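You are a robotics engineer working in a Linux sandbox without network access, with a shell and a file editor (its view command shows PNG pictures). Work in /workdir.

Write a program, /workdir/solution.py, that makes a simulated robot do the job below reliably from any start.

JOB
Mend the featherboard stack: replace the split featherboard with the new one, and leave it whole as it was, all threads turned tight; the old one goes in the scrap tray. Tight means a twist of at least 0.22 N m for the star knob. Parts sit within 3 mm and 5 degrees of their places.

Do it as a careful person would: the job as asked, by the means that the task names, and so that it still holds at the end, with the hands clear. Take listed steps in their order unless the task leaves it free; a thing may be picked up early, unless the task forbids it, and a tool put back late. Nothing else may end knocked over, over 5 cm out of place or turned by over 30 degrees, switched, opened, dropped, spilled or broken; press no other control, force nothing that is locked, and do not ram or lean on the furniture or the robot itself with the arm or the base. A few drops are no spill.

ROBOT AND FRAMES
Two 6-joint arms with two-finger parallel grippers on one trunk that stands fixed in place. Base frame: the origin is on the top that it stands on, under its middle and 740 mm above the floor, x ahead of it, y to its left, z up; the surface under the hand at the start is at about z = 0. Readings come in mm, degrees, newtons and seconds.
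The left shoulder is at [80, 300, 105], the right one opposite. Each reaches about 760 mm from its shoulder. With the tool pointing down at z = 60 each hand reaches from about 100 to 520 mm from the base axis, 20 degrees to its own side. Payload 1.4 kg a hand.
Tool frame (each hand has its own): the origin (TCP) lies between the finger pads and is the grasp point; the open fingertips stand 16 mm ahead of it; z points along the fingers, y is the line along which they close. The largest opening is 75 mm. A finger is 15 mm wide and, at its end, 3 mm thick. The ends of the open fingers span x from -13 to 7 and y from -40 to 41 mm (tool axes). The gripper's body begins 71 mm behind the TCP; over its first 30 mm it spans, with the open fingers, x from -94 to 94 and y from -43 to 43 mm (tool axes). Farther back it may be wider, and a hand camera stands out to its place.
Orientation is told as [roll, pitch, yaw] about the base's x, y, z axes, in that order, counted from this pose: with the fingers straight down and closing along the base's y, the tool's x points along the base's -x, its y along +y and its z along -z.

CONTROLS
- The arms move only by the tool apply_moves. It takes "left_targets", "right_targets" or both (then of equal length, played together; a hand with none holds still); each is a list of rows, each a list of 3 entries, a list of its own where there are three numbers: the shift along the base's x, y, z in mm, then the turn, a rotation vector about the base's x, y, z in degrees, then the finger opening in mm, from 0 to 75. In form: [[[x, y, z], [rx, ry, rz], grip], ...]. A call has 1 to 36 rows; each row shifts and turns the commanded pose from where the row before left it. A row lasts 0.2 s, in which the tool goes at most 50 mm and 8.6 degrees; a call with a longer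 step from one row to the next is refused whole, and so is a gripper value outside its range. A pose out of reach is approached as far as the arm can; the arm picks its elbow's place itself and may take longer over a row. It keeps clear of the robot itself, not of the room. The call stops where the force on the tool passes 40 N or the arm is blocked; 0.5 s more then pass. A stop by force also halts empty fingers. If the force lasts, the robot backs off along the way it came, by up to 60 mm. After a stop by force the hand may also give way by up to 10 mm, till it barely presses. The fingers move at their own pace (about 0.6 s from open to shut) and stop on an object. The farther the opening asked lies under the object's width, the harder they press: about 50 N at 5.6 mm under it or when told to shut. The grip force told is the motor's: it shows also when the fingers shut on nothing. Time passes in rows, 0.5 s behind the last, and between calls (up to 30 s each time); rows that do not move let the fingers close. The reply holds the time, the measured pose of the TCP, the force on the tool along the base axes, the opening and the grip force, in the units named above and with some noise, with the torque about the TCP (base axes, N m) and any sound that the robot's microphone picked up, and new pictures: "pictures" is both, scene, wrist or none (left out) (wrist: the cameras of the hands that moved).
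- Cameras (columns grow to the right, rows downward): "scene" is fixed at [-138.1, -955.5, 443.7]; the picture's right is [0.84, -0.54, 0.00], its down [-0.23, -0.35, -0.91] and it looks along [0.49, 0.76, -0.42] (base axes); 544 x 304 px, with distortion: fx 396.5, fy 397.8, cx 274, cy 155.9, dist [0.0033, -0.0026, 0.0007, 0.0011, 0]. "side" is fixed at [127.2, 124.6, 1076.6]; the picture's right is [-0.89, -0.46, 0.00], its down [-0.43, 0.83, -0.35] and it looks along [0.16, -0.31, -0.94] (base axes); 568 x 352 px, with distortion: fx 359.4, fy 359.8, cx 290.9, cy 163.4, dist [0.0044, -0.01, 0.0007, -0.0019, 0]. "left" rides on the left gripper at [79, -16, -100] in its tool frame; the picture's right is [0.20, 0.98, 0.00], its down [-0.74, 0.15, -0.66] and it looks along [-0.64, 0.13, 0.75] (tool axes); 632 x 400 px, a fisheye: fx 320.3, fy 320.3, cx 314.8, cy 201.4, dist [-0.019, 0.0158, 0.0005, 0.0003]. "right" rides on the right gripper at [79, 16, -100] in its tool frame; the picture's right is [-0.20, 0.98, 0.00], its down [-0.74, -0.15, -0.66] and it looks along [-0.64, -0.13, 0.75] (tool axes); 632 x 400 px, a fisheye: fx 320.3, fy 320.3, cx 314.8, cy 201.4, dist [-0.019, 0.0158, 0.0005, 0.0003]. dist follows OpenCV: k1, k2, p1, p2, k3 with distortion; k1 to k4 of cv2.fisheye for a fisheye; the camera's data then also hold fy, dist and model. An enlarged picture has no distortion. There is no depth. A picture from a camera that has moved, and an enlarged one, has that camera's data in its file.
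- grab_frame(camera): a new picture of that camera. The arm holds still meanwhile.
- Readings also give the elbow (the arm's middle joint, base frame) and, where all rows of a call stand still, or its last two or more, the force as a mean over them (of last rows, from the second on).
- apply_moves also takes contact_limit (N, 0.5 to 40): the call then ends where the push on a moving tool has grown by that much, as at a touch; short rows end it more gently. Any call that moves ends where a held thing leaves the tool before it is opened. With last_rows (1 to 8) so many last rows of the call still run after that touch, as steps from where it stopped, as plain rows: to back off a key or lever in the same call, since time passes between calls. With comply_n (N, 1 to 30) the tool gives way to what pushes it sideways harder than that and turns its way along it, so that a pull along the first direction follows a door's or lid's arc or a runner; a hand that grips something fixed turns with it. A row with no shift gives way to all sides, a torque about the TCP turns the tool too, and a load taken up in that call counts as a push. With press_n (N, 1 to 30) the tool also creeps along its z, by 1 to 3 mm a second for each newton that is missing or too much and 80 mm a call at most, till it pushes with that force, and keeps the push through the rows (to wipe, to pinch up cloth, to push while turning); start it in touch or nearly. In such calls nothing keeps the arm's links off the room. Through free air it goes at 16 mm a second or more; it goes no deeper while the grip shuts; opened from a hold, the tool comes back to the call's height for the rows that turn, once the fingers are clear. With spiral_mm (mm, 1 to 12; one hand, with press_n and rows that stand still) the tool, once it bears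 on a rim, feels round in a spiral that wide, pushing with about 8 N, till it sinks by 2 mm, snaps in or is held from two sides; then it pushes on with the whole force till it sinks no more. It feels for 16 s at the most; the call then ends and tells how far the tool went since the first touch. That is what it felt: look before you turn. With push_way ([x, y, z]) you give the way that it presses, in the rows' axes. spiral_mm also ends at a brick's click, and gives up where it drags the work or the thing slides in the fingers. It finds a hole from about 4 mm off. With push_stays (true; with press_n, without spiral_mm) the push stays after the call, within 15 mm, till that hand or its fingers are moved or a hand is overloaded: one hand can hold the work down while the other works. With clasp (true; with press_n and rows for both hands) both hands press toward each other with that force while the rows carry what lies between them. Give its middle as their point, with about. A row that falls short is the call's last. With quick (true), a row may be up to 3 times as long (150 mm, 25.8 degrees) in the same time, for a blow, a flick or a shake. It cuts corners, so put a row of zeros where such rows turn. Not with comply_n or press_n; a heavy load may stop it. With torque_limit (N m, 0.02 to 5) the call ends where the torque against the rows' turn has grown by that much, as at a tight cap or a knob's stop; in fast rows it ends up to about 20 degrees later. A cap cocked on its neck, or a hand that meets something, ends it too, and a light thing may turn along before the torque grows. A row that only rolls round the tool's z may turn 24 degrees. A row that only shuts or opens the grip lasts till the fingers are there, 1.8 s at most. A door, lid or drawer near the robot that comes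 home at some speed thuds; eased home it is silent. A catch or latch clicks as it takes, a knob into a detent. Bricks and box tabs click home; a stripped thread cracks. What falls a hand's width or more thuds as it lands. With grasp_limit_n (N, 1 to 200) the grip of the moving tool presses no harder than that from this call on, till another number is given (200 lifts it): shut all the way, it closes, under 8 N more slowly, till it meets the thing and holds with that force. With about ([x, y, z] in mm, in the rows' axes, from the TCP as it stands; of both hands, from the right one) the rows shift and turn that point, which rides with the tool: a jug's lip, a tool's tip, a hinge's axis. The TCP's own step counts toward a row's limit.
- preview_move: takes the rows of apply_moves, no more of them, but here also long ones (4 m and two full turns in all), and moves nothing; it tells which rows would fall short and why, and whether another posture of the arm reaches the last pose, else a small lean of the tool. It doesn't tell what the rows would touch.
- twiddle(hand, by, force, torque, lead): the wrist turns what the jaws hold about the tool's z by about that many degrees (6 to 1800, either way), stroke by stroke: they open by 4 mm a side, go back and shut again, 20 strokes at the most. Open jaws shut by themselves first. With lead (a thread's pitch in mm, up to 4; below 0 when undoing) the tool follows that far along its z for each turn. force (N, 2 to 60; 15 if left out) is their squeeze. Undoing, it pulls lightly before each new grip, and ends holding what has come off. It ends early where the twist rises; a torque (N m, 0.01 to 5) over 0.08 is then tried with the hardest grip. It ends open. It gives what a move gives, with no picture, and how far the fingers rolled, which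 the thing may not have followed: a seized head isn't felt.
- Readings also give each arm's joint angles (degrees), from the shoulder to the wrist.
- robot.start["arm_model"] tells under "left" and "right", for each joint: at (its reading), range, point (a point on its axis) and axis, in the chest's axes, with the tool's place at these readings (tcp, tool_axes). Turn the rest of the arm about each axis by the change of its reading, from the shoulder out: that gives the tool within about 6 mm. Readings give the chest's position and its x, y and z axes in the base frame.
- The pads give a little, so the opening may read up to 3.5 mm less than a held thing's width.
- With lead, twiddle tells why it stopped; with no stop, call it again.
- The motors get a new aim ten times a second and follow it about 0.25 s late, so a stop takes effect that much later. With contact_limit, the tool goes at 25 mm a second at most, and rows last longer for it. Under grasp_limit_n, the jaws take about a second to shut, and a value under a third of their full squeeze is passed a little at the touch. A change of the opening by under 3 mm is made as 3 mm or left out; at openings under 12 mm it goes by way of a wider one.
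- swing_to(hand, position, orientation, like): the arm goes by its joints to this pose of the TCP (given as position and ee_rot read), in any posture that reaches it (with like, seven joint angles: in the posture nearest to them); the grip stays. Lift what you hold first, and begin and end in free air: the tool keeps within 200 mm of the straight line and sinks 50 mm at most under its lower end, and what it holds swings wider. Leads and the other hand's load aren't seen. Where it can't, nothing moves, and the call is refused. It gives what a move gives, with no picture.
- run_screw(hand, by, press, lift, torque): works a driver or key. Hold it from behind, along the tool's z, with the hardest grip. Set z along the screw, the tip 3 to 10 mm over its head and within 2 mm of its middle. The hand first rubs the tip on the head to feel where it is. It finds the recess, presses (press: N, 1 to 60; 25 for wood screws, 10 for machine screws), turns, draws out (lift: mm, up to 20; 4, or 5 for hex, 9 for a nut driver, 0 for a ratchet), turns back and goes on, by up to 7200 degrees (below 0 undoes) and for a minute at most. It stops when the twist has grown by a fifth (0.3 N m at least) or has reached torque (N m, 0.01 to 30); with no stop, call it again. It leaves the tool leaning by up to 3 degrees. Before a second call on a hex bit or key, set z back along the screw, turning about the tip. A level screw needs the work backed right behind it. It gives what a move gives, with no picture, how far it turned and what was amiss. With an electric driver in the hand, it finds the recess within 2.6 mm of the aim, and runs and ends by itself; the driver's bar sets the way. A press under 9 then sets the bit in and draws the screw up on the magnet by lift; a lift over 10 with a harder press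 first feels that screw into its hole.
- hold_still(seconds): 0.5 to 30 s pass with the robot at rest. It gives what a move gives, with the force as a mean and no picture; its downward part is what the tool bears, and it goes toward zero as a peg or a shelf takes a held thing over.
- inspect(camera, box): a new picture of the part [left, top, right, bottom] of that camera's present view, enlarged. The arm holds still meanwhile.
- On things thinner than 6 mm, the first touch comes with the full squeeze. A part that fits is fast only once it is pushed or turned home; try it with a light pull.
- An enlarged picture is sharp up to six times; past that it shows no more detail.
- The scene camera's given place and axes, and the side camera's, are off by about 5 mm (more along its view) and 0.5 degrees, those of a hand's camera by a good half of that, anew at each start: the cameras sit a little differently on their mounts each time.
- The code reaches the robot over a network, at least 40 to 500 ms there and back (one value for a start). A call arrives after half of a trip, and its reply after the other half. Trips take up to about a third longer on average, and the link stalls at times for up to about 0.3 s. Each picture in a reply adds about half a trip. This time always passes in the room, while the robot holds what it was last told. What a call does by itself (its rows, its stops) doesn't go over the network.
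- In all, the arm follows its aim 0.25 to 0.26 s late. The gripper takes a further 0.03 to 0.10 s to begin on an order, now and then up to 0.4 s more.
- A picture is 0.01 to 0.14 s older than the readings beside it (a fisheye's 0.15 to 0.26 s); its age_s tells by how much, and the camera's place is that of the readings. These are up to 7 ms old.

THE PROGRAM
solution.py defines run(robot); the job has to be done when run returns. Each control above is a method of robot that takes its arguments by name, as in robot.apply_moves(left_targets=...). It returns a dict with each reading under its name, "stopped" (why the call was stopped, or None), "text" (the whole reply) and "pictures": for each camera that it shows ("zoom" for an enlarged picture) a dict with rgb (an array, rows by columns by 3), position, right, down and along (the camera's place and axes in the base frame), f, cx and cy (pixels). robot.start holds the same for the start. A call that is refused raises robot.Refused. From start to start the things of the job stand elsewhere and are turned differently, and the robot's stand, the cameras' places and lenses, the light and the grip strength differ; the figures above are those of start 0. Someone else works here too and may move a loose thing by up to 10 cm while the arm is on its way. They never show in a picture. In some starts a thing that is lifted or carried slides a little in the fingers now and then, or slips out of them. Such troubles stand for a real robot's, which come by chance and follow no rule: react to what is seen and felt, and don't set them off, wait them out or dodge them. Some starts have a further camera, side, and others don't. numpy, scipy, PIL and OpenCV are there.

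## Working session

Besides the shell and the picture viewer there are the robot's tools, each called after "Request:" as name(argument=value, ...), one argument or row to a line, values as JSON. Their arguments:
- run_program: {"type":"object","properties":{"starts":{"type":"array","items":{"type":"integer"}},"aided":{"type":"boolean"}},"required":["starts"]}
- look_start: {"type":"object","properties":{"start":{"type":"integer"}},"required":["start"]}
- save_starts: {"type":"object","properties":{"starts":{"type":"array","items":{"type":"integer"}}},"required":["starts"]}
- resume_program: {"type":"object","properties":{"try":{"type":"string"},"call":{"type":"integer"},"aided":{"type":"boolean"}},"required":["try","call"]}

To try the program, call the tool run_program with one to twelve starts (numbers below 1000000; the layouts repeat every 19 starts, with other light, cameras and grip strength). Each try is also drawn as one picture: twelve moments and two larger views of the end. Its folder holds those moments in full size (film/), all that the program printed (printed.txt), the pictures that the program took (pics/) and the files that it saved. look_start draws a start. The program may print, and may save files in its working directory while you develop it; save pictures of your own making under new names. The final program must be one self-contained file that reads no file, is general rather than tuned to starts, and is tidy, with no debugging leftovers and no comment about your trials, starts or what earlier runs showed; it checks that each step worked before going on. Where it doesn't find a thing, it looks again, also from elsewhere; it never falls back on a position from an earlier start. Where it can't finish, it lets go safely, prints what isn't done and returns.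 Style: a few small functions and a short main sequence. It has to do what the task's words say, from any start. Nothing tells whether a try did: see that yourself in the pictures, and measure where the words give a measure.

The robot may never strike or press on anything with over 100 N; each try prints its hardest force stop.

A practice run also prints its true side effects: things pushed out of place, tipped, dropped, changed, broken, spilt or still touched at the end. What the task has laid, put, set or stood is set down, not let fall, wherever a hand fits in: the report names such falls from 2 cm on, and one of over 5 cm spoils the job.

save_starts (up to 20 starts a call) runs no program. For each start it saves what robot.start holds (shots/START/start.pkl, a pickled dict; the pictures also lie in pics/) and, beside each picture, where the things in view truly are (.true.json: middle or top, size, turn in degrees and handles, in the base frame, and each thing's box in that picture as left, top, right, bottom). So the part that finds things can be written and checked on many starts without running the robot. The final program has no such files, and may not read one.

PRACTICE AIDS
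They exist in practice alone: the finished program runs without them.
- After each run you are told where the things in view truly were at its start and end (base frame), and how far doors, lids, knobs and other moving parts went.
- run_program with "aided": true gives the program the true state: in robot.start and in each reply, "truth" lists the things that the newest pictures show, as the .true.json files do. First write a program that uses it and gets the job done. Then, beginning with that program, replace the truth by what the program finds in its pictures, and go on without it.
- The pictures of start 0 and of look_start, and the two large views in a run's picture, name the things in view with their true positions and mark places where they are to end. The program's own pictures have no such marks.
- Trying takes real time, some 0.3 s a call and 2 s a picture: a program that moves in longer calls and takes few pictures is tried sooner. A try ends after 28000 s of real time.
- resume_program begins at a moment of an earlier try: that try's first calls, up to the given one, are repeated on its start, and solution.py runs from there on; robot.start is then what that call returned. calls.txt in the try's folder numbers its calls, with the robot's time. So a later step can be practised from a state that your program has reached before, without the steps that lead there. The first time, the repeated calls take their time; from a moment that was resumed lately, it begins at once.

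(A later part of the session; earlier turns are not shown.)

```bash
cd /workdir; ls; cat mk.sh; wc -l src/*; cat src/a_core.py
```

```text
__pycache__
dev
mk.sh
pics
runs
shots
solution.py
src
src_old1
src_old2
src_old3
src_old4
start0
v
#!/bin/bash
cd /workdir/src; cat "$@" > ../solution.py; python3 -m py_compile ../solution.py
  630 src/a_core.py
  514 src/b_find.py
  448 src/c_job.py
   26 src/x0.py
   45 src/x1.py
   14 src/x10.py
   25 src/x11.py
   20 src/x12.py
   28 src/x2.py
   24 src/x3.py
   43 src/x4.py
   16 src/x5.py
   19 src/x6.py
   45 src/x7.py
   24 src/x8.py
   33 src/x9.py
  109 src/z_dbg.py
 2063 total
"""Mend the featherboard stack: swap the split featherboard for the new one.

All planning is in the station's frame: the origin is on the table midway between the two studs,
x points to the fence, y along it, z up.  The arms' readings are off by degrees, so each hand
camera matches the edges of a model of the station and its parts, and a Kalman filter turns
these matches into joint offsets.
"""
from collections import namedtuple
from contextlib import suppress
from functools import lru_cache
from itertools import product

import cv2
import numpy as np
from scipy.linalg import block_diag
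from scipy.ndimage import maximum_filter, maximum_filter1d
from scipy.spatial import ConvexHull
from scipy.spatial.transform import Rotation


class Trouble(Exception):
    """A step that could not be finished."""


# ---------------------------------------------------------------- poses (mm, degrees)

DOWN = np.diag([-1.0, 1.0, -1.0])
inv = np.linalg.inv
norm = np.linalg.norm
RANDOM = np.random.default_rng(0)


def unit(v):
    return v / (norm(v, axis=-1, keepdims=True) + 1e-12)


def turn(vector):
    return cv2.Rodrigues(np.radians(np.asarray(vector, float)))[0]


def pose(position=(0, 0, 0), yaw=0.0, axes=None):
    T = np.eye(4)
    T[:3, :3] = turn([0, 0, yaw]) if axes is None else axes
    T[:3, 3] = position
    return T


def hand_pose(position, yaw=0.0, pitch=0.0, roll=0.0):
    return pose(position, axes=turn([0, 0, yaw]) @ turn([0, pitch, 0]) @ turn([roll, 0, 0]) @ DOWN)


def hand_angles(T):
    """Yaw, pitch and roll of a hand."""
    return Rotation.from_matrix(T[:3, :3] @ DOWN).as_euler('xyz', degrees=True)[::-1]


def carry(T, points):
    return np.asarray(points, float) @ T[:3, :3].T + T[:3, 3]


def nudge(step, about=(0, 0, 0)):
    """The motion that shifts by step[:3] and turns by step[3:] about a point."""
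    R = turn(step[3:])
    return pose(about - R @ about + step[:3], axes=R)


def gap(A, B):
    """Shift and turn that lead from pose B to pose A."""
    return np.r_[A[:3, 3] - B[:3, 3], Rotation.from_matrix(A[:3, :3] @ B[:3, :3].T).as_rotvec(degrees=True)]


def raised(T, by):
    return pose((0, 0, by)) @ T


def at_height(T, z):
    return raised(T, z - T[2, 3])


def backed(T, by):
    return T @ pose((0, 0, -by))


def apart(A, B):
    return norm((A - B)[:2, 3])


def yaw_of(T):
    return np.degrees(np.arctan2(T[1, 0], T[0, 0]))


def tilt_of(T):
    return np.degrees(np.arccos(np.clip(T[2, 2], -1, 1)))


def wrap(angle):
    return (angle + 180) % 360 - 180


def circle(radius, count):
    angles = np.arange(count) * 2 * np.pi / count
    return radius * np.c_[np.cos(angles), np.sin(angles), 0 * angles]


# ---------------------------------------------------------------- shapes

COLOURS = dict(table=(185, 180, 170), insert=(62, 62, 68), red=(160, 42, 40), black=(28, 28, 30),
               blue=(35, 65, 105), wood=(200, 165, 125), old=(75, 52, 32), metal=(140, 140, 142),
               yellow=(190, 140, 20), fence=(130, 92, 55), finger=(45, 45, 45), hole=(30, 20, 16))
DARK = ('black', 'finger', 'red', 'old', 'blue', 'insert')


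class Solid:
    """A convex body: its face planes, and points with directions along its edges."""

    def __init__(self, corners, colour, step=3.0):
        self.corners = corners = np.asarray(corners, float)
        self.colour, self.centre = colour, corners.mean(0)
        self.radius = norm(corners - self.centre, axis=1).max()
        hull = ConvexHull(corners)
        self.planes = np.unique(hull.equations.round(5) + 0.0, axis=0)
        points, ways = [], []
        for i, face in enumerate(hull.simplices):
            for k, j in enumerate(hull.neighbors[i]):
                a, b = corners[np.delete(face, k)]
                if j > i and hull.equations[i, :3] @ hull.equations[j, :3] < 0.9999 and norm(b - a) > 0.5:
                    n = max(1, round(norm(b - a) / step))
                    points += [a + (b - a) * (t + 0.5) / n for t in range(n)]
                    ways += [unit(b - a)] * n
        self.points, self.ways = np.array(points), np.array(ways)


def skin(corners, count):
    """Points spread evenly over the convex hull of the corners, and its normals there."""
    hull = ConvexHull(corners)
    triangles = corners[hull.simplices]
    area = norm(np.cross(triangles[:, 1] - triangles[:, 0], triangles[:, 2] - triangles[:, 0]), axis=1).cumsum()
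    k = np.searchsorted(area, (np.arange(count) + 0.5) / count * area[-1])
    return np.einsum('ni,nij->nj', RANDOM.dirichlet((1, 1, 1), count), triangles[k]), hull.equations[k, :3]


def prism(outline, z0, z1, colour, step=3.0):
    return Solid([(x, y, z) for x, y in outline for z in (z0, z1)], colour, step)


def block(x0, x1, y0, y1, z0, z1, colour, step=3.0):
    return prism([(x0, y0), (x1, y0), (x1, y1), (x0, y1)], z0, z1, colour, step)


def disc(x, y, radius, z0, z1, colour, sides=16):
    return prism(circle(radius / np.cos(np.pi / sides), sides)[:, :2] + (x, y), z0, z1, colour)


STUDS = (-40, 40)
STUD_TOP = 75.0
SHOULDER = 55.0  # the height at which the studs' threads meet their thicker shanks
HOLE = 4.75
FENCE = 95.6
TRAY_FLOOR = 4.0
TIP = 18.5  # how far ahead of the tool's origin the fingers touch


def holes(top):
    return [disc(0, y, HOLE, top - 1, top + 0.05, 'hole') for y in STUDS]


def board_shape(colour):
    comb = [(12, -65), (38, -46.8), (38, 65.3), (12, 46)]
    return [block(-20, 12, -65, 65, 0, 14, colour), prism(comb, 0, 14, colour)] + holes(14)


def strip_shape(width, length, height, colour):
    return [block(-width / 2, width / 2, -length / 2, length / 2, 0, height, colour)] + holes(height)


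def knob_shape():
    quarter = [(19.9, 2.3), (18.4, 4.4), (13, 7.5)]
    lobes = [(sx * k * x, sy * k * y, z) for x, y in quarter for sx in (-1, 1) for sy in (-1, 1)
             for k, z in ((0.8, 13.1), (1, 14.6), (1, 25), (0.92, 27))]
    return [Solid(carry(pose(yaw=a), lobes), 'black') for a in (30, 90, 150)] + [disc(0, 0, 9.2, 0, 16, 'black', 12)]


def station_shape():
    fence = [block(FENCE, 115, 26.3 * s, 330 * s, 0, 61, 'fence', 6) for s in (-1, 1)]
    studs = [disc(0, y, 3.85, 5, STUD_TOP - 0.5, 'metal', 12) for y in STUDS]
    return [block(28.9, 95.7, -110.1, 110.1, -1, 0.1, 'insert'), disc(71, 0, 21, -1, 0.2, 'red', 32),
            disc(71, 0, 10.9, -1, 0.3, 'black', 20), block(-20.2, 20, -87.5, 87.5, 0, 6, 'metal')] + fence + studs


def tray_shape():
    def ring(inset, z):
        x, y = 62.5 - inset, 100 - inset
        half = [(x, 11 - y), (x, y - 11), (x - 11, y), (11 - x, y)]
        return [(s * a, s * b, z) for s in (1, -1) for a, b in half]

    rings = np.array([ring(0, 31.2), ring(3, 31.2), ring(5, 0), ring(8, 0)])
    walls = [Solid(np.r_[rings[:, k], rings[:, k - 1]], 'yellow', 5) for k in range(8)]
    return walls + [Solid(ring(6, 0) + ring(6, TRAY_FLOOR), 'yellow', 500)]


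def finger_shape(opening, margin=0.0):
    """Both fingers in the tool's frame, from their cross-sections: z, far x, inner y, outer y."""
    cuts = [(16 + 2 * margin, -5, -0.35, 2.65), (-9.8, -27.2, 0.25, 7.1), (-52.9, -67.2, 3.4, 25.2)]
    if margin:
        cuts.append((-66, -67.2, 3.4, 25.2))
    rings = [[(x, y + opening / 2, z) for x in (far - margin, 6.7 + margin) for y in (inner - margin, outer + margin)]
             for z, far, inner, outer in cuts]
    return [Solid(np.array(a + b) * (1, side, 1), 'finger', 1.5) for side in (-1, 1) for a, b in zip(rings, rings[1:])]


RAIL = block(-80, 12, -95, 95, -100, -59, 'finger', 10)


@lru_cache
def hand_points(opening):
    """Points all over the hand, in the tool's frame."""
    solids = finger_shape(opening) + [RAIL, block(-94, 100, -45, 45, -130, -73, 'finger', 10)]
    return np.vstack([points for s in solids for points in (s.corners, s.points, skin(s.corners, 200)[0])]) + (0, 0, TIP - 16)


FIXED = np.zeros(6)
SEATED = np.array([0.7, 0.7, 0, 0, 0, 0.7])
THREADED = np.array([0.2, 0.2, 2, 0, 0, 12])
LYING = np.array([4, 4, 0, 0, 0, 4])
HELD = np.array([1, 0.7, 0, 0, 0, 0.5])
ABOUT_LEVEL = np.array([4, 4, 2, 1, 1, 4])
ASKEW = np.array([4, 4, 4, 5, 5, 5])


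class Thing:
    """A shape at a pose: in the station's frame, or in the tool's while an arm holds it.

    slack tells how far it may be from that pose, as shifts and turns in that frame's axes.
    rests are the poses in which it can lie on a table; twins are the turns after which it looks the same."""

    def __init__(self, name, solids, T=None, slack=FIXED, holder=None, ups=((0, 0, 1),), twins=((0, 0, 0),)):
        self.name, self.solids, self.T, self.slack, self.holder = name, solids, T, slack, holder
        self.colour = solids[0].colour
        self.corners = np.vstack([s.corners for s in solids])
        self.points = np.vstack([s.points for s in solids])
        self.low, self.high = self.corners.min(0), self.corners.max(0)
        self.middle, self.size = (self.low + self.high) / 2, norm(self.high - self.low)
        self.rests = [self.resting(unit(np.array(up, float))) for up in ups]
        self.twins = [nudge(np.r_[0, 0, 0, twin], self.middle) for twin in twins]
        self.match, self.edges, self.missed = 0.0, 0, False

    def resting(self, up):
        axis = unit(np.cross(up, (0, 0, 1))) if up[:2].any() else np.array([1, 0, 0])
        return pose((0, 0, -(self.corners @ up).min()), axes=turn(axis * np.degrees(np.arccos(up[2]))))

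    def place(self):
        return self.holder.pose() @ self.T if self.holder else self.T

    def centre(self):
        return carry(self.place(), self.middle)

    def bottom(self):
        return carry(self.place(), self.corners)[:, 2].min()

    def lay(self, T, slack):
        self.T, self.slack, self.holder, self.missed = T, slack, None, False

    def seen(self, least=0.58):
        return self.edges >= 15 and self.match > least


# ---------------------------------------------------------------- matching shapes to pictures

class View:
    """A picture with its lens."""

    def __init__(self, picture):
        self.image = picture['rgb'].astype(np.float32)
        self.f, self.centre = picture['f'], np.array([picture['cx'], picture['cy']])
        self.fisheye = picture['dist'] if picture.get('model') == 'fisheye' else None

    def project(self, P):
        if self.fisheye is None:
            return P[:, :2] / np.maximum(P[:, 2:], 1e-3) * self.f + self.centre
        r = np.hypot(P[:, 0], P[:, 1]) + 1e-9
        angle = np.arctan2(r, P[:, 2])
        bent = angle * np.polyval([*self.fisheye[::-1], 1], angle ** 2)
        return P[:, :2] * (bent / r)[:, None] * self.f + self.centre

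    def rays(self, pixels):
        """The directions that these pixels of a fisheye picture look in."""
        off = (pixels - self.centre) / self.f
        angle = norm(off, axis=1) + 1e-9
        return np.c_[off * (np.sin(angle) / angle)[:, None], np.cos(angle)]

    def shows(self, P):
        size = np.array(self.image.shape[1::-1])
        pixel = self.project(P)
        return (P[:, 2] > 15) & (pixel > 4).all(1) & (pixel < size - 5).all(1) & (norm(pixel - size / 2, axis=1) < 0.56 * size[0])

    def sample(self, pixels):
        pixels = pixels.astype(np.float32)
        return cv2.remap(self.image, pixels[..., 0], pixels[..., 1], cv2.INTER_LINEAR, borderMode=cv2.BORDER_REPLICATE)


def cast(scene, rays):
    """For rays from the camera: the distance to the first solid hit, its index (or -1) and the face's normal."""
    depth, hit, normal = np.full(len(rays), np.inf), np.full(len(rays), -1), np.zeros((len(rays), 3))
    for i, (solid, T) in enumerate(scene):
        centre, normals = carry(T, solid.centre), solid.planes[:, :3] @ T[:3, :3].T
        near = np.flatnonzero((rays @ centre) ** 2 > centre @ centre - solid.radius ** 2)
        slope = rays[near] @ normals.T + 1e-12
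        reach = (normals @ T[:3, 3] - solid.planes[:, 3]) / slope
        entries = np.where(slope < 0, reach, -np.inf)
        entry = entries.max(1)
        first = (entry < np.where(slope > 0, reach, np.inf).min(1)) & (entry > 0) & (entry < depth[near])
        depth[near[first]], hit[near[first]], normal[near[first]] = entry[first], i, normals[entries[first].argmax(1)]
    return depth, hit, normal


class Edges:
    """The edge points of things that a camera should see, with the contrast expected across each."""

    def __init__(self, view, camera, things, screens=()):
        bodies = [(thing, inv(camera) @ thing.place()) for thing in [*things, *screens]]
        scene = [(solid, T) for thing, T in bodies for solid in thing.solids]
        owners = np.array([k for k, thing in enumerate(things) for _ in thing.solids])
        drawn = scene[:len(owners)]
        P = np.vstack([carry(T, solid.points) for solid, T in drawn])
        way = np.vstack([solid.ways @ T[:3, :3].T for solid, T in drawn])
        own = np.concatenate([np.full(len(solid.points), i) for i, (solid, _) in enumerate(drawn)])
        keep = view.shows(P) & (np.abs((unit(P) * way).sum(1)) < 0.95)
        P, way, own = P[keep], way[keep], own[keep]

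        aside = unit(np.cross(P, way))
        rays = np.r_[unit(P) - aside * 1.6 / view.f, unit(P) + aside * 1.6 / view.f]
        depth, hit, normal = (a.reshape(2, len(P), *a.shape[1:]) for a in cast(scene, rays))
        beyond = depth - norm(P, axis=1)
        names = np.array([solid.colour for solid, _ in scene] + ['table'])[hit]
        crease = names[0] == names[1]
        keep = (((hit == own) & (np.abs(beyond) < 4)).any(0) & ~((hit != own) & (beyond < -2.5)).any(0)
                & ~(crease & ((normal[0] * normal[1]).sum(1) > 0.75)))
        shade = np.where(hit < 0, 1, 0.68 + 0.32 * np.clip(normal @ camera[2, :3], 0, 1))
        colour = np.array([COLOURS[s.colour] for s, _ in scene] + [COLOURS['table']])[hit] * shade[..., None]
        shiny = (names == 'metal').any(0) & ~np.isin(names, DARK).any(0)

        self.view, self.P, self.owner, self.crease = view, P[keep], owners[own[keep]], crease[keep]
        contrast = (colour[1] - colour[0]) / (colour.sum(0) + 30)
        self.contrast = np.where((names == 'hole').any(0)[:, None], contrast.mean(1, keepdims=True), contrast)[keep]
        self.unsigned = (crease | shiny)[keep]
        self.shading = 0.75 * ((self.contrast.std(1) > 0.05) & ~self.unsigned)[:, None]  # hue outweighs shadows
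        self.contrast -= self.shading * self.contrast.mean(1, keepdims=True)
        self.pixel = view.project(self.P)
        self.along = unit(view.project(self.P + 0.1 * way[keep]) - self.pixel)
        self.across = self.along[:, ::-1] * (-1, 1)
        self.across *= np.sign(self.shift(aside[keep]))[:, None]

    def shift(self, motion):
        """Pixels across the edge by which each point moves for a small motion of it."""
        return ((self.view.project(self.P + 0.05 * motion) - self.pixel) * self.across).sum(1) * 20

    def slopes(self, frame, about):
        """Pixels per mm of shift and per degree of turn, along the axes of a frame (camera's coordinates)."""
        axes = frame[:3, :3].T
        arm = self.P - about
        return np.array([self.shift(a) for a in axes] + [self.shift(np.radians(np.cross(a, arm))) for a in axes]).T

    def profiles(self, reach):
        """How well the picture shows the expected edge at each offset, and the bare size of the step there."""
        pixels = self.pixel[:, None] + np.arange(-reach - 2, reach + 3)[:, None] * self.across[:, None]
        line = sum(self.view.sample(pixels + k * self.along[:, None]) for k in range(-2, 3)) / 5
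        before, after = (line[:, :-4] + line[:, 1:-3]) / 2, (line[:, 3:-1] + line[:, 4:]) / 2
        contrast = (after - before) / (after + before + 30)
        contrast -= self.shading[:, None] * contrast.mean(2, keepdims=True)
        agree = np.clip(((unit(contrast) * unit(self.contrast)[:, None]).sum(2) - 0.2) / 0.6, 0, 1)
        size = norm(contrast, axis=2) * np.where(self.unsigned[:, None], 1, agree)
        usual = np.where(self.unsigned, 0.08, 0.04 + 0.25 * norm(self.contrast, axis=1))[:, None]
        return size ** 2 / (size ** 2 + usual ** 2), norm(after - before, axis=2)

    def offsets(self, reach):
        """The offset of the likeliest edge in the picture from each point, and its quality."""
        quality, step = self.profiles(reach + 1)
        offset = np.arange(-reach, reach + 1)
        quality = quality[:, 1:-1] * (step[:, 1:-1] >= step[:, :-2]) * (step[:, 1:-1] > step[:, 2:])
        i, j = np.arange(len(step)), (quality * np.exp(-(offset / reach) ** 2)).argmax(1)
        a, b, c = step[i, j], step[i, j + 1], step[i, j + 2]
        return offset[j] + np.clip(0.5 * (a - c) / (a - 2 * b + c - 1e-6), -0.5, 0.5), quality[i, j]


def swarm(quality, start, slopes):
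    """The step, in standard deviations, that lays the most points on edges; start and slopes are in pixels."""
    reach = quality.shape[1] // 2
    quality = quality - quality.mean(1, keepdims=True)
    rows, best = np.arange(len(quality)), np.zeros((1, slopes.shape[1]))
    for blur, spread in ((7, 1.2), (5, 0.4), (3, 0.15), (1, 0.06)):
        wide = maximum_filter1d(quality, blur, axis=1)
        wide[:, [0, -1]] = 0
        steps = best[RANDOM.integers(len(best), size=1500)] + RANDOM.normal(size=(1500, best.shape[1])) * spread
        steps = np.r_[best, steps]
        columns = np.clip(np.rint(start + steps @ slopes.T).astype(int) + reach, 0, 2 * reach)
        best = steps[np.argsort((steps ** 2).sum(1) - wide[rows, columns].sum(1))[:25]]
    return best[0]


def fit(arm, view, things, screens):
    """Correct the arm's offsets and the poses of the things so that their edges lie on the picture's."""
    spread = block_diag(np.linalg.cholesky(arm.doubt), *[np.diag(t.slack) for t in things])
    first = len(arm.error)
    columns = [slice(first + 6 * k, first + 6 * k + 6) for k in range(len(things))]
    total = np.zeros(len(spread))

    def linearise():
        camera = arm.camera()
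        edges = Edges(view, camera, things, screens)
        slopes = np.zeros((len(edges.P), len(total)))
        standing = np.array([t.holder is None for t in things])[edges.owner]
        slopes[standing, :first] = -(edges.slopes(inv(camera), np.zeros(3)) @ arm.motions(camera[:3, 3]))[standing]
        for k, thing in enumerate(things):
            mine = edges.owner == k
            if thing.slack.any() and mine.any():
                frame = inv(arm.mount if thing.holder else camera)
                slopes[mine, columns[k]] = edges.slopes(frame, carry(inv(camera), thing.centre()))[mine]
        return edges, slopes @ spread

    def advance(step):
        total[:] += step
        step = spread @ step
        arm.error += step[:first]
        for thing, part in zip(things, columns):
            thing.T = nudge(step[part], carry(thing.T, thing.middle)) @ thing.T

    edges, slopes = linearise()
    if len(edges.P) < 10:
        for thing in things:
            thing.match, thing.edges = 0.0, 0
        return
    quality = edges.profiles(45)[0] * np.where(edges.crease, 0.3, 1)[:, None]
    firm = np.array([t.holder is None and t.slack.max() <= 1 for t in things])[edges.owner]
    step = np.zeros(len(total))
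    for mine, part in [(firm, slice(0, first))] + [(edges.owner == k, part) for k, part in enumerate(columns)]:
        if mine.sum() > 15 and slopes[mine, part].any():
            step[part] = swarm(quality[mine], slopes[mine] @ step, slopes[mine, part])
    advance(step)

    for reach in (7, 4, 3):
        edges, slopes = linearise()
        if len(edges.P) == 0:
            break
        offset, quality = edges.offsets(reach)
        step = np.zeros(len(total))
        for _ in range(6):
            miss = offset - slopes @ step
            weight = 0.4 * quality * np.where(edges.crease, 0.3, 1) / (1 + (4 * miss / reach) ** 2) ** 2
            information = slopes.T @ (slopes * weight[:, None]) + np.eye(len(total))
            step = np.linalg.solve(information, slopes.T @ (weight * offset) - total)
        advance(step)
        arm.doubt = (spread @ inv(information) @ spread.T)[:first, :first]
        good = (quality > 0.35) & (np.abs(miss) < 1.6)
        for k, thing in enumerate(things):
            mine = (edges.owner == k) & ~edges.crease
            thing.edges, thing.match = mine.sum(), good[mine].sum() / max(mine.sum(), 1)


# ---------------------------------------------------------------- the arms

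JOINTS = [0, 1, 3, 4, 5, 6]
CLOSE_UP = [160, 0, 470, 310]
OPEN = 75.0


class Arm:
    """One arm with its hand camera, moved in the station's frame with its learnt errors taken out."""

    def __init__(self, robot, side):
        self.robot, self.side, self.grip, self.awake = robot, side, OPEN, False
        model = robot.start['arm_model'][side]
        self.chest = pose(robot.start['chest position'], axes=np.array(robot.start['chest axes']).T)
        self.axes, self.pivots = unit(np.array(model['axis'])[JOINTS]), np.array(model['point'])[JOINTS]
        self.zero, self.limits = np.array(model['at'])[JOINTS], np.array(model['range'])[JOINTS]
        self.tool = pose(model['tcp'], axes=Rotation.from_matrix(np.array(model['tool_axes']).T).as_matrix())
        self.base = np.eye(4)
        self.error = np.zeros(9)  # six joint offsets, then a shift of the whole arm
        self.doubt = np.diag([4, 0.7, 0.7, 3, 3, 3, 25, 25, 2]) ** 2.0
        self.take(robot.start)
        self.aim = self.last_look = self.joints  # aim: where the joints would come to rest in free air
        lens = robot.start['pictures'][side]
        self.lens = View(lens)
        axes = Rotation.from_matrix(np.array([lens['right'], lens['down'], lens['along']]).T).as_matrix()
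        self.mount = inv(self.pose()) @ pose(lens['position'], axes=axes)

    def take(self, reply):
        roll, pitch, yaw = reply[self.side + '_ee_rot']
        read = hand_pose(reply[self.side + '_position'], yaw, pitch, roll)
        joints = np.array(reply[self.side + '_joint angles'])[JOINTS]
        self.joints = self.solve(self.pose(joints) @ inv(self.as_read(joints)) @ read, joints)
        self.width, self.twist = reply[self.side + '_width'], reply[self.side + '_torque'][2]
        self.force = norm(reply[self.side + '_contact_force'])
        self.reply = reply

    def chain(self, joints, T):
        """The tool's pose for these joint angles with the chest at T, and the joints' axes and pivots."""
        axes, pivots = [], []
        for axis, pivot, angle in zip(self.axes, self.pivots, joints - self.zero):
            axes.append(T[:3, :3] @ axis)
            pivots.append(carry(T, pivot))
            T = T @ nudge(np.r_[0, 0, 0, axis * angle], pivot)
        return T @ self.tool, np.array(axes), np.array(pivots)

    def true_chain(self, joints):
        return self.chain(joints + self.error[:6], pose(self.error[6:]) @ self.base @ self.chest)

    def as_read(self, joints):
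        return self.chain(joints, self.chest)[0]

    def pose(self, joints=None):
        return self.true_chain(self.joints if joints is None else joints)[0]

    def camera(self):
        return self.pose() @ self.mount

    def foot(self):
        return self.true_chain(self.joints)[2][0, :2]

    def bearing(self, target):
        out = target[:2, 3] - self.foot()
        return np.degrees(np.arctan2(out[1], out[0]))

    def motions(self, point, joints=None):
        """How a point on the hand shifts and turns with each of the arm's errors."""
        _, axes, pivots = self.true_chain(self.joints if joints is None else joints)
        return np.c_[np.c_[np.radians(np.cross(axes, point - pivots)), axes].T, np.eye(6, 3)]

    def solve(self, target, joints):
        """The joint readings, near the given ones, at which the tool is truly at the target."""
        for _ in range(30):
            now = self.pose(joints)
            miss = gap(target, now)
            if np.abs(miss).max() < 0.02:
                break
            step = np.linalg.lstsq(self.motions(now[:3, 3], joints)[:, :6], miss, rcond=1e-4)[0]
            joints = joints + step * min(1, 25 / np.abs(step).max())
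        return joints

    def room(self, target):
        """About the degrees that the joints have to spare at the target; below zero it is out of reach."""
        bearing, sign = self.bearing(target), self.axes[0, 2]
        wrist = wrap(bearing - hand_angles(target)[0])
        joints = self.solve(target, np.array([sign * (bearing - yaw_of(self.base)), 15, 95, 70, 90, sign * wrist]))
        if np.abs(gap(target, self.pose(joints))).max() > 0.1:
            return -90.0
        tool, _, pivots = self.chain(joints, self.chest)
        off_foot = norm(backed(tool, 80)[:2, 3] - pivots[0, :2]) - np.interp(abs(wrist), (25, 45, 70, 110), (166, 134, 134, 164))
        return min((joints - self.limits[:, 0]).min(), (self.limits[:, 1] - joints).min(), off_foot / 2)

    def spelt(self, T):
        """Position and angles of a hand pose, with the yaw on the side to which the wrist can turn."""
        yaw, pitch, roll = hand_angles(T)
        return np.r_[T[:3, 3], self.bearing(T) + wrap(yaw - self.bearing(T)), pitch, roll]

    def rows(self, targets, speed=25, spin=8):
        """Rows that lead the aim straight through the targets at so many mm and degrees a row."""
        a, rows, longest = self.spelt(self.pose(self.aim)), [], 8.5 if spin <= 8 else 25
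        for b in map(self.spelt, targets):
            count = int(max(norm((b - a)[:3]) / speed, np.abs((b - a)[3:]).sum() / spin)) + 1
            for c in np.linspace(a, b, count + 1)[1:]:
                before, self.aim = self.aim, self.solve(hand_pose(c[:3], *c[3:]), self.aim)
                step = gap(self.as_read(self.aim), self.as_read(before))
                parts = int(max(norm(step[:3]) / 49, norm(step[3:]) / longest)) + 1
                rows += [[list(step[:3] / parts), list(step[3:] / parts), self.grip]] * parts
            a = b
        return rows

    def rest(self, grip=None):
        """A row that stands still, till the fingers are at a new opening if one is given."""
        self.grip = self.grip if grip is None else float(min(grip, OPEN))
        return [[[0, 0, 0], [0, 0, 0], self.grip]]

    def play(self, rows, **options):
        """Run rows; tell whether they ran to their end."""
        for k in range(0, len(rows), 36):
            try:
                self.take(self.robot.apply_moves(**{self.side + '_targets': rows[k:k + 36]}, **options))
            except self.robot.Refused as refusal:
                self.reply = dict(self.reply, stopped=str(refusal))
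            if self.reply['stopped']:
                self.aim = self.joints
                return False
        return True

    def learn_aim(self):
        """In free air, draw the aim toward the readings: only half way where friction may explain the gap."""
        lag = gap(self.pose(), self.pose(self.aim))
        self.aim = self.aim + (self.joints - self.aim) * (1 if max(norm(lag[:3]) / 3.5, norm(lag[3:]) / 2) > 1 else 0.5)

    def push(self, *targets, speed=6):
        """Move where something may be in the way; the soft arm then stays behind its aim."""
        if not self.play(self.rows(targets, speed) + self.rest()):
            raise Trouble(f'the {self.side} arm stopped short: {self.reply["stopped"]}')

    def go(self, *targets, speed=25):
        """Move through free air."""
        self.push(*targets, speed=speed)
        if self.force > 8 and norm(gap(self.pose(), targets[-1])[:3]) > 3:
            raise Trouble(f'something is in the way of the {self.side} arm')
        self.learn_aim()

    def settle(self, target, within=0.7, tries=6):
        """Go to the target and work off what friction and sag leave over."""
        for _ in range(tries):
            miss = gap(target, self.pose())
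            if norm(miss[:3]) < within and norm(miss[3:]) < within:
                break
            self.go(target, speed=12)

    def picture(self, box=CLOSE_UP):
        """An enlarged part of the hand camera's view, or without a box all of it."""
        drift = np.minimum(0.06 + 0.02 * np.abs(self.joints - self.last_look), 0.3)
        self.doubt = self.doubt + np.diag(np.r_[drift, 0.2, 0.2, 0.2] ** 2)
        self.last_look = self.joints
        if box is None:
            return View(self.robot.grab_frame(camera=self.side)['pictures'][self.side])
        return View(self.robot.inspect(camera=self.side, box=box)['pictures']['zoom'])

    def hand(self):
        return Thing('hand', finger_shape(self.width, 1.5) + [RAIL], np.eye(4), holder=self)

    def find_mount(self):
        """Learn where the camera sits on the hand from the outline of the fingers."""
        view = self.picture([180, 90, 450, 360])
        rail = Thing('rail', [block(-80, 30, -95, 95, -100, -50, 'finger', 100)], np.eye(4), holder=self)
        for slack in (3, 3, 1):
            fingers = Thing('fingers', finger_shape(self.width), np.eye(4), np.repeat([slack, 0.1], 3), self)
            fit(self, view, [fingers], [rail])
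            self.mount = inv(fingers.T) @ self.mount
        return fingers.seen()
```

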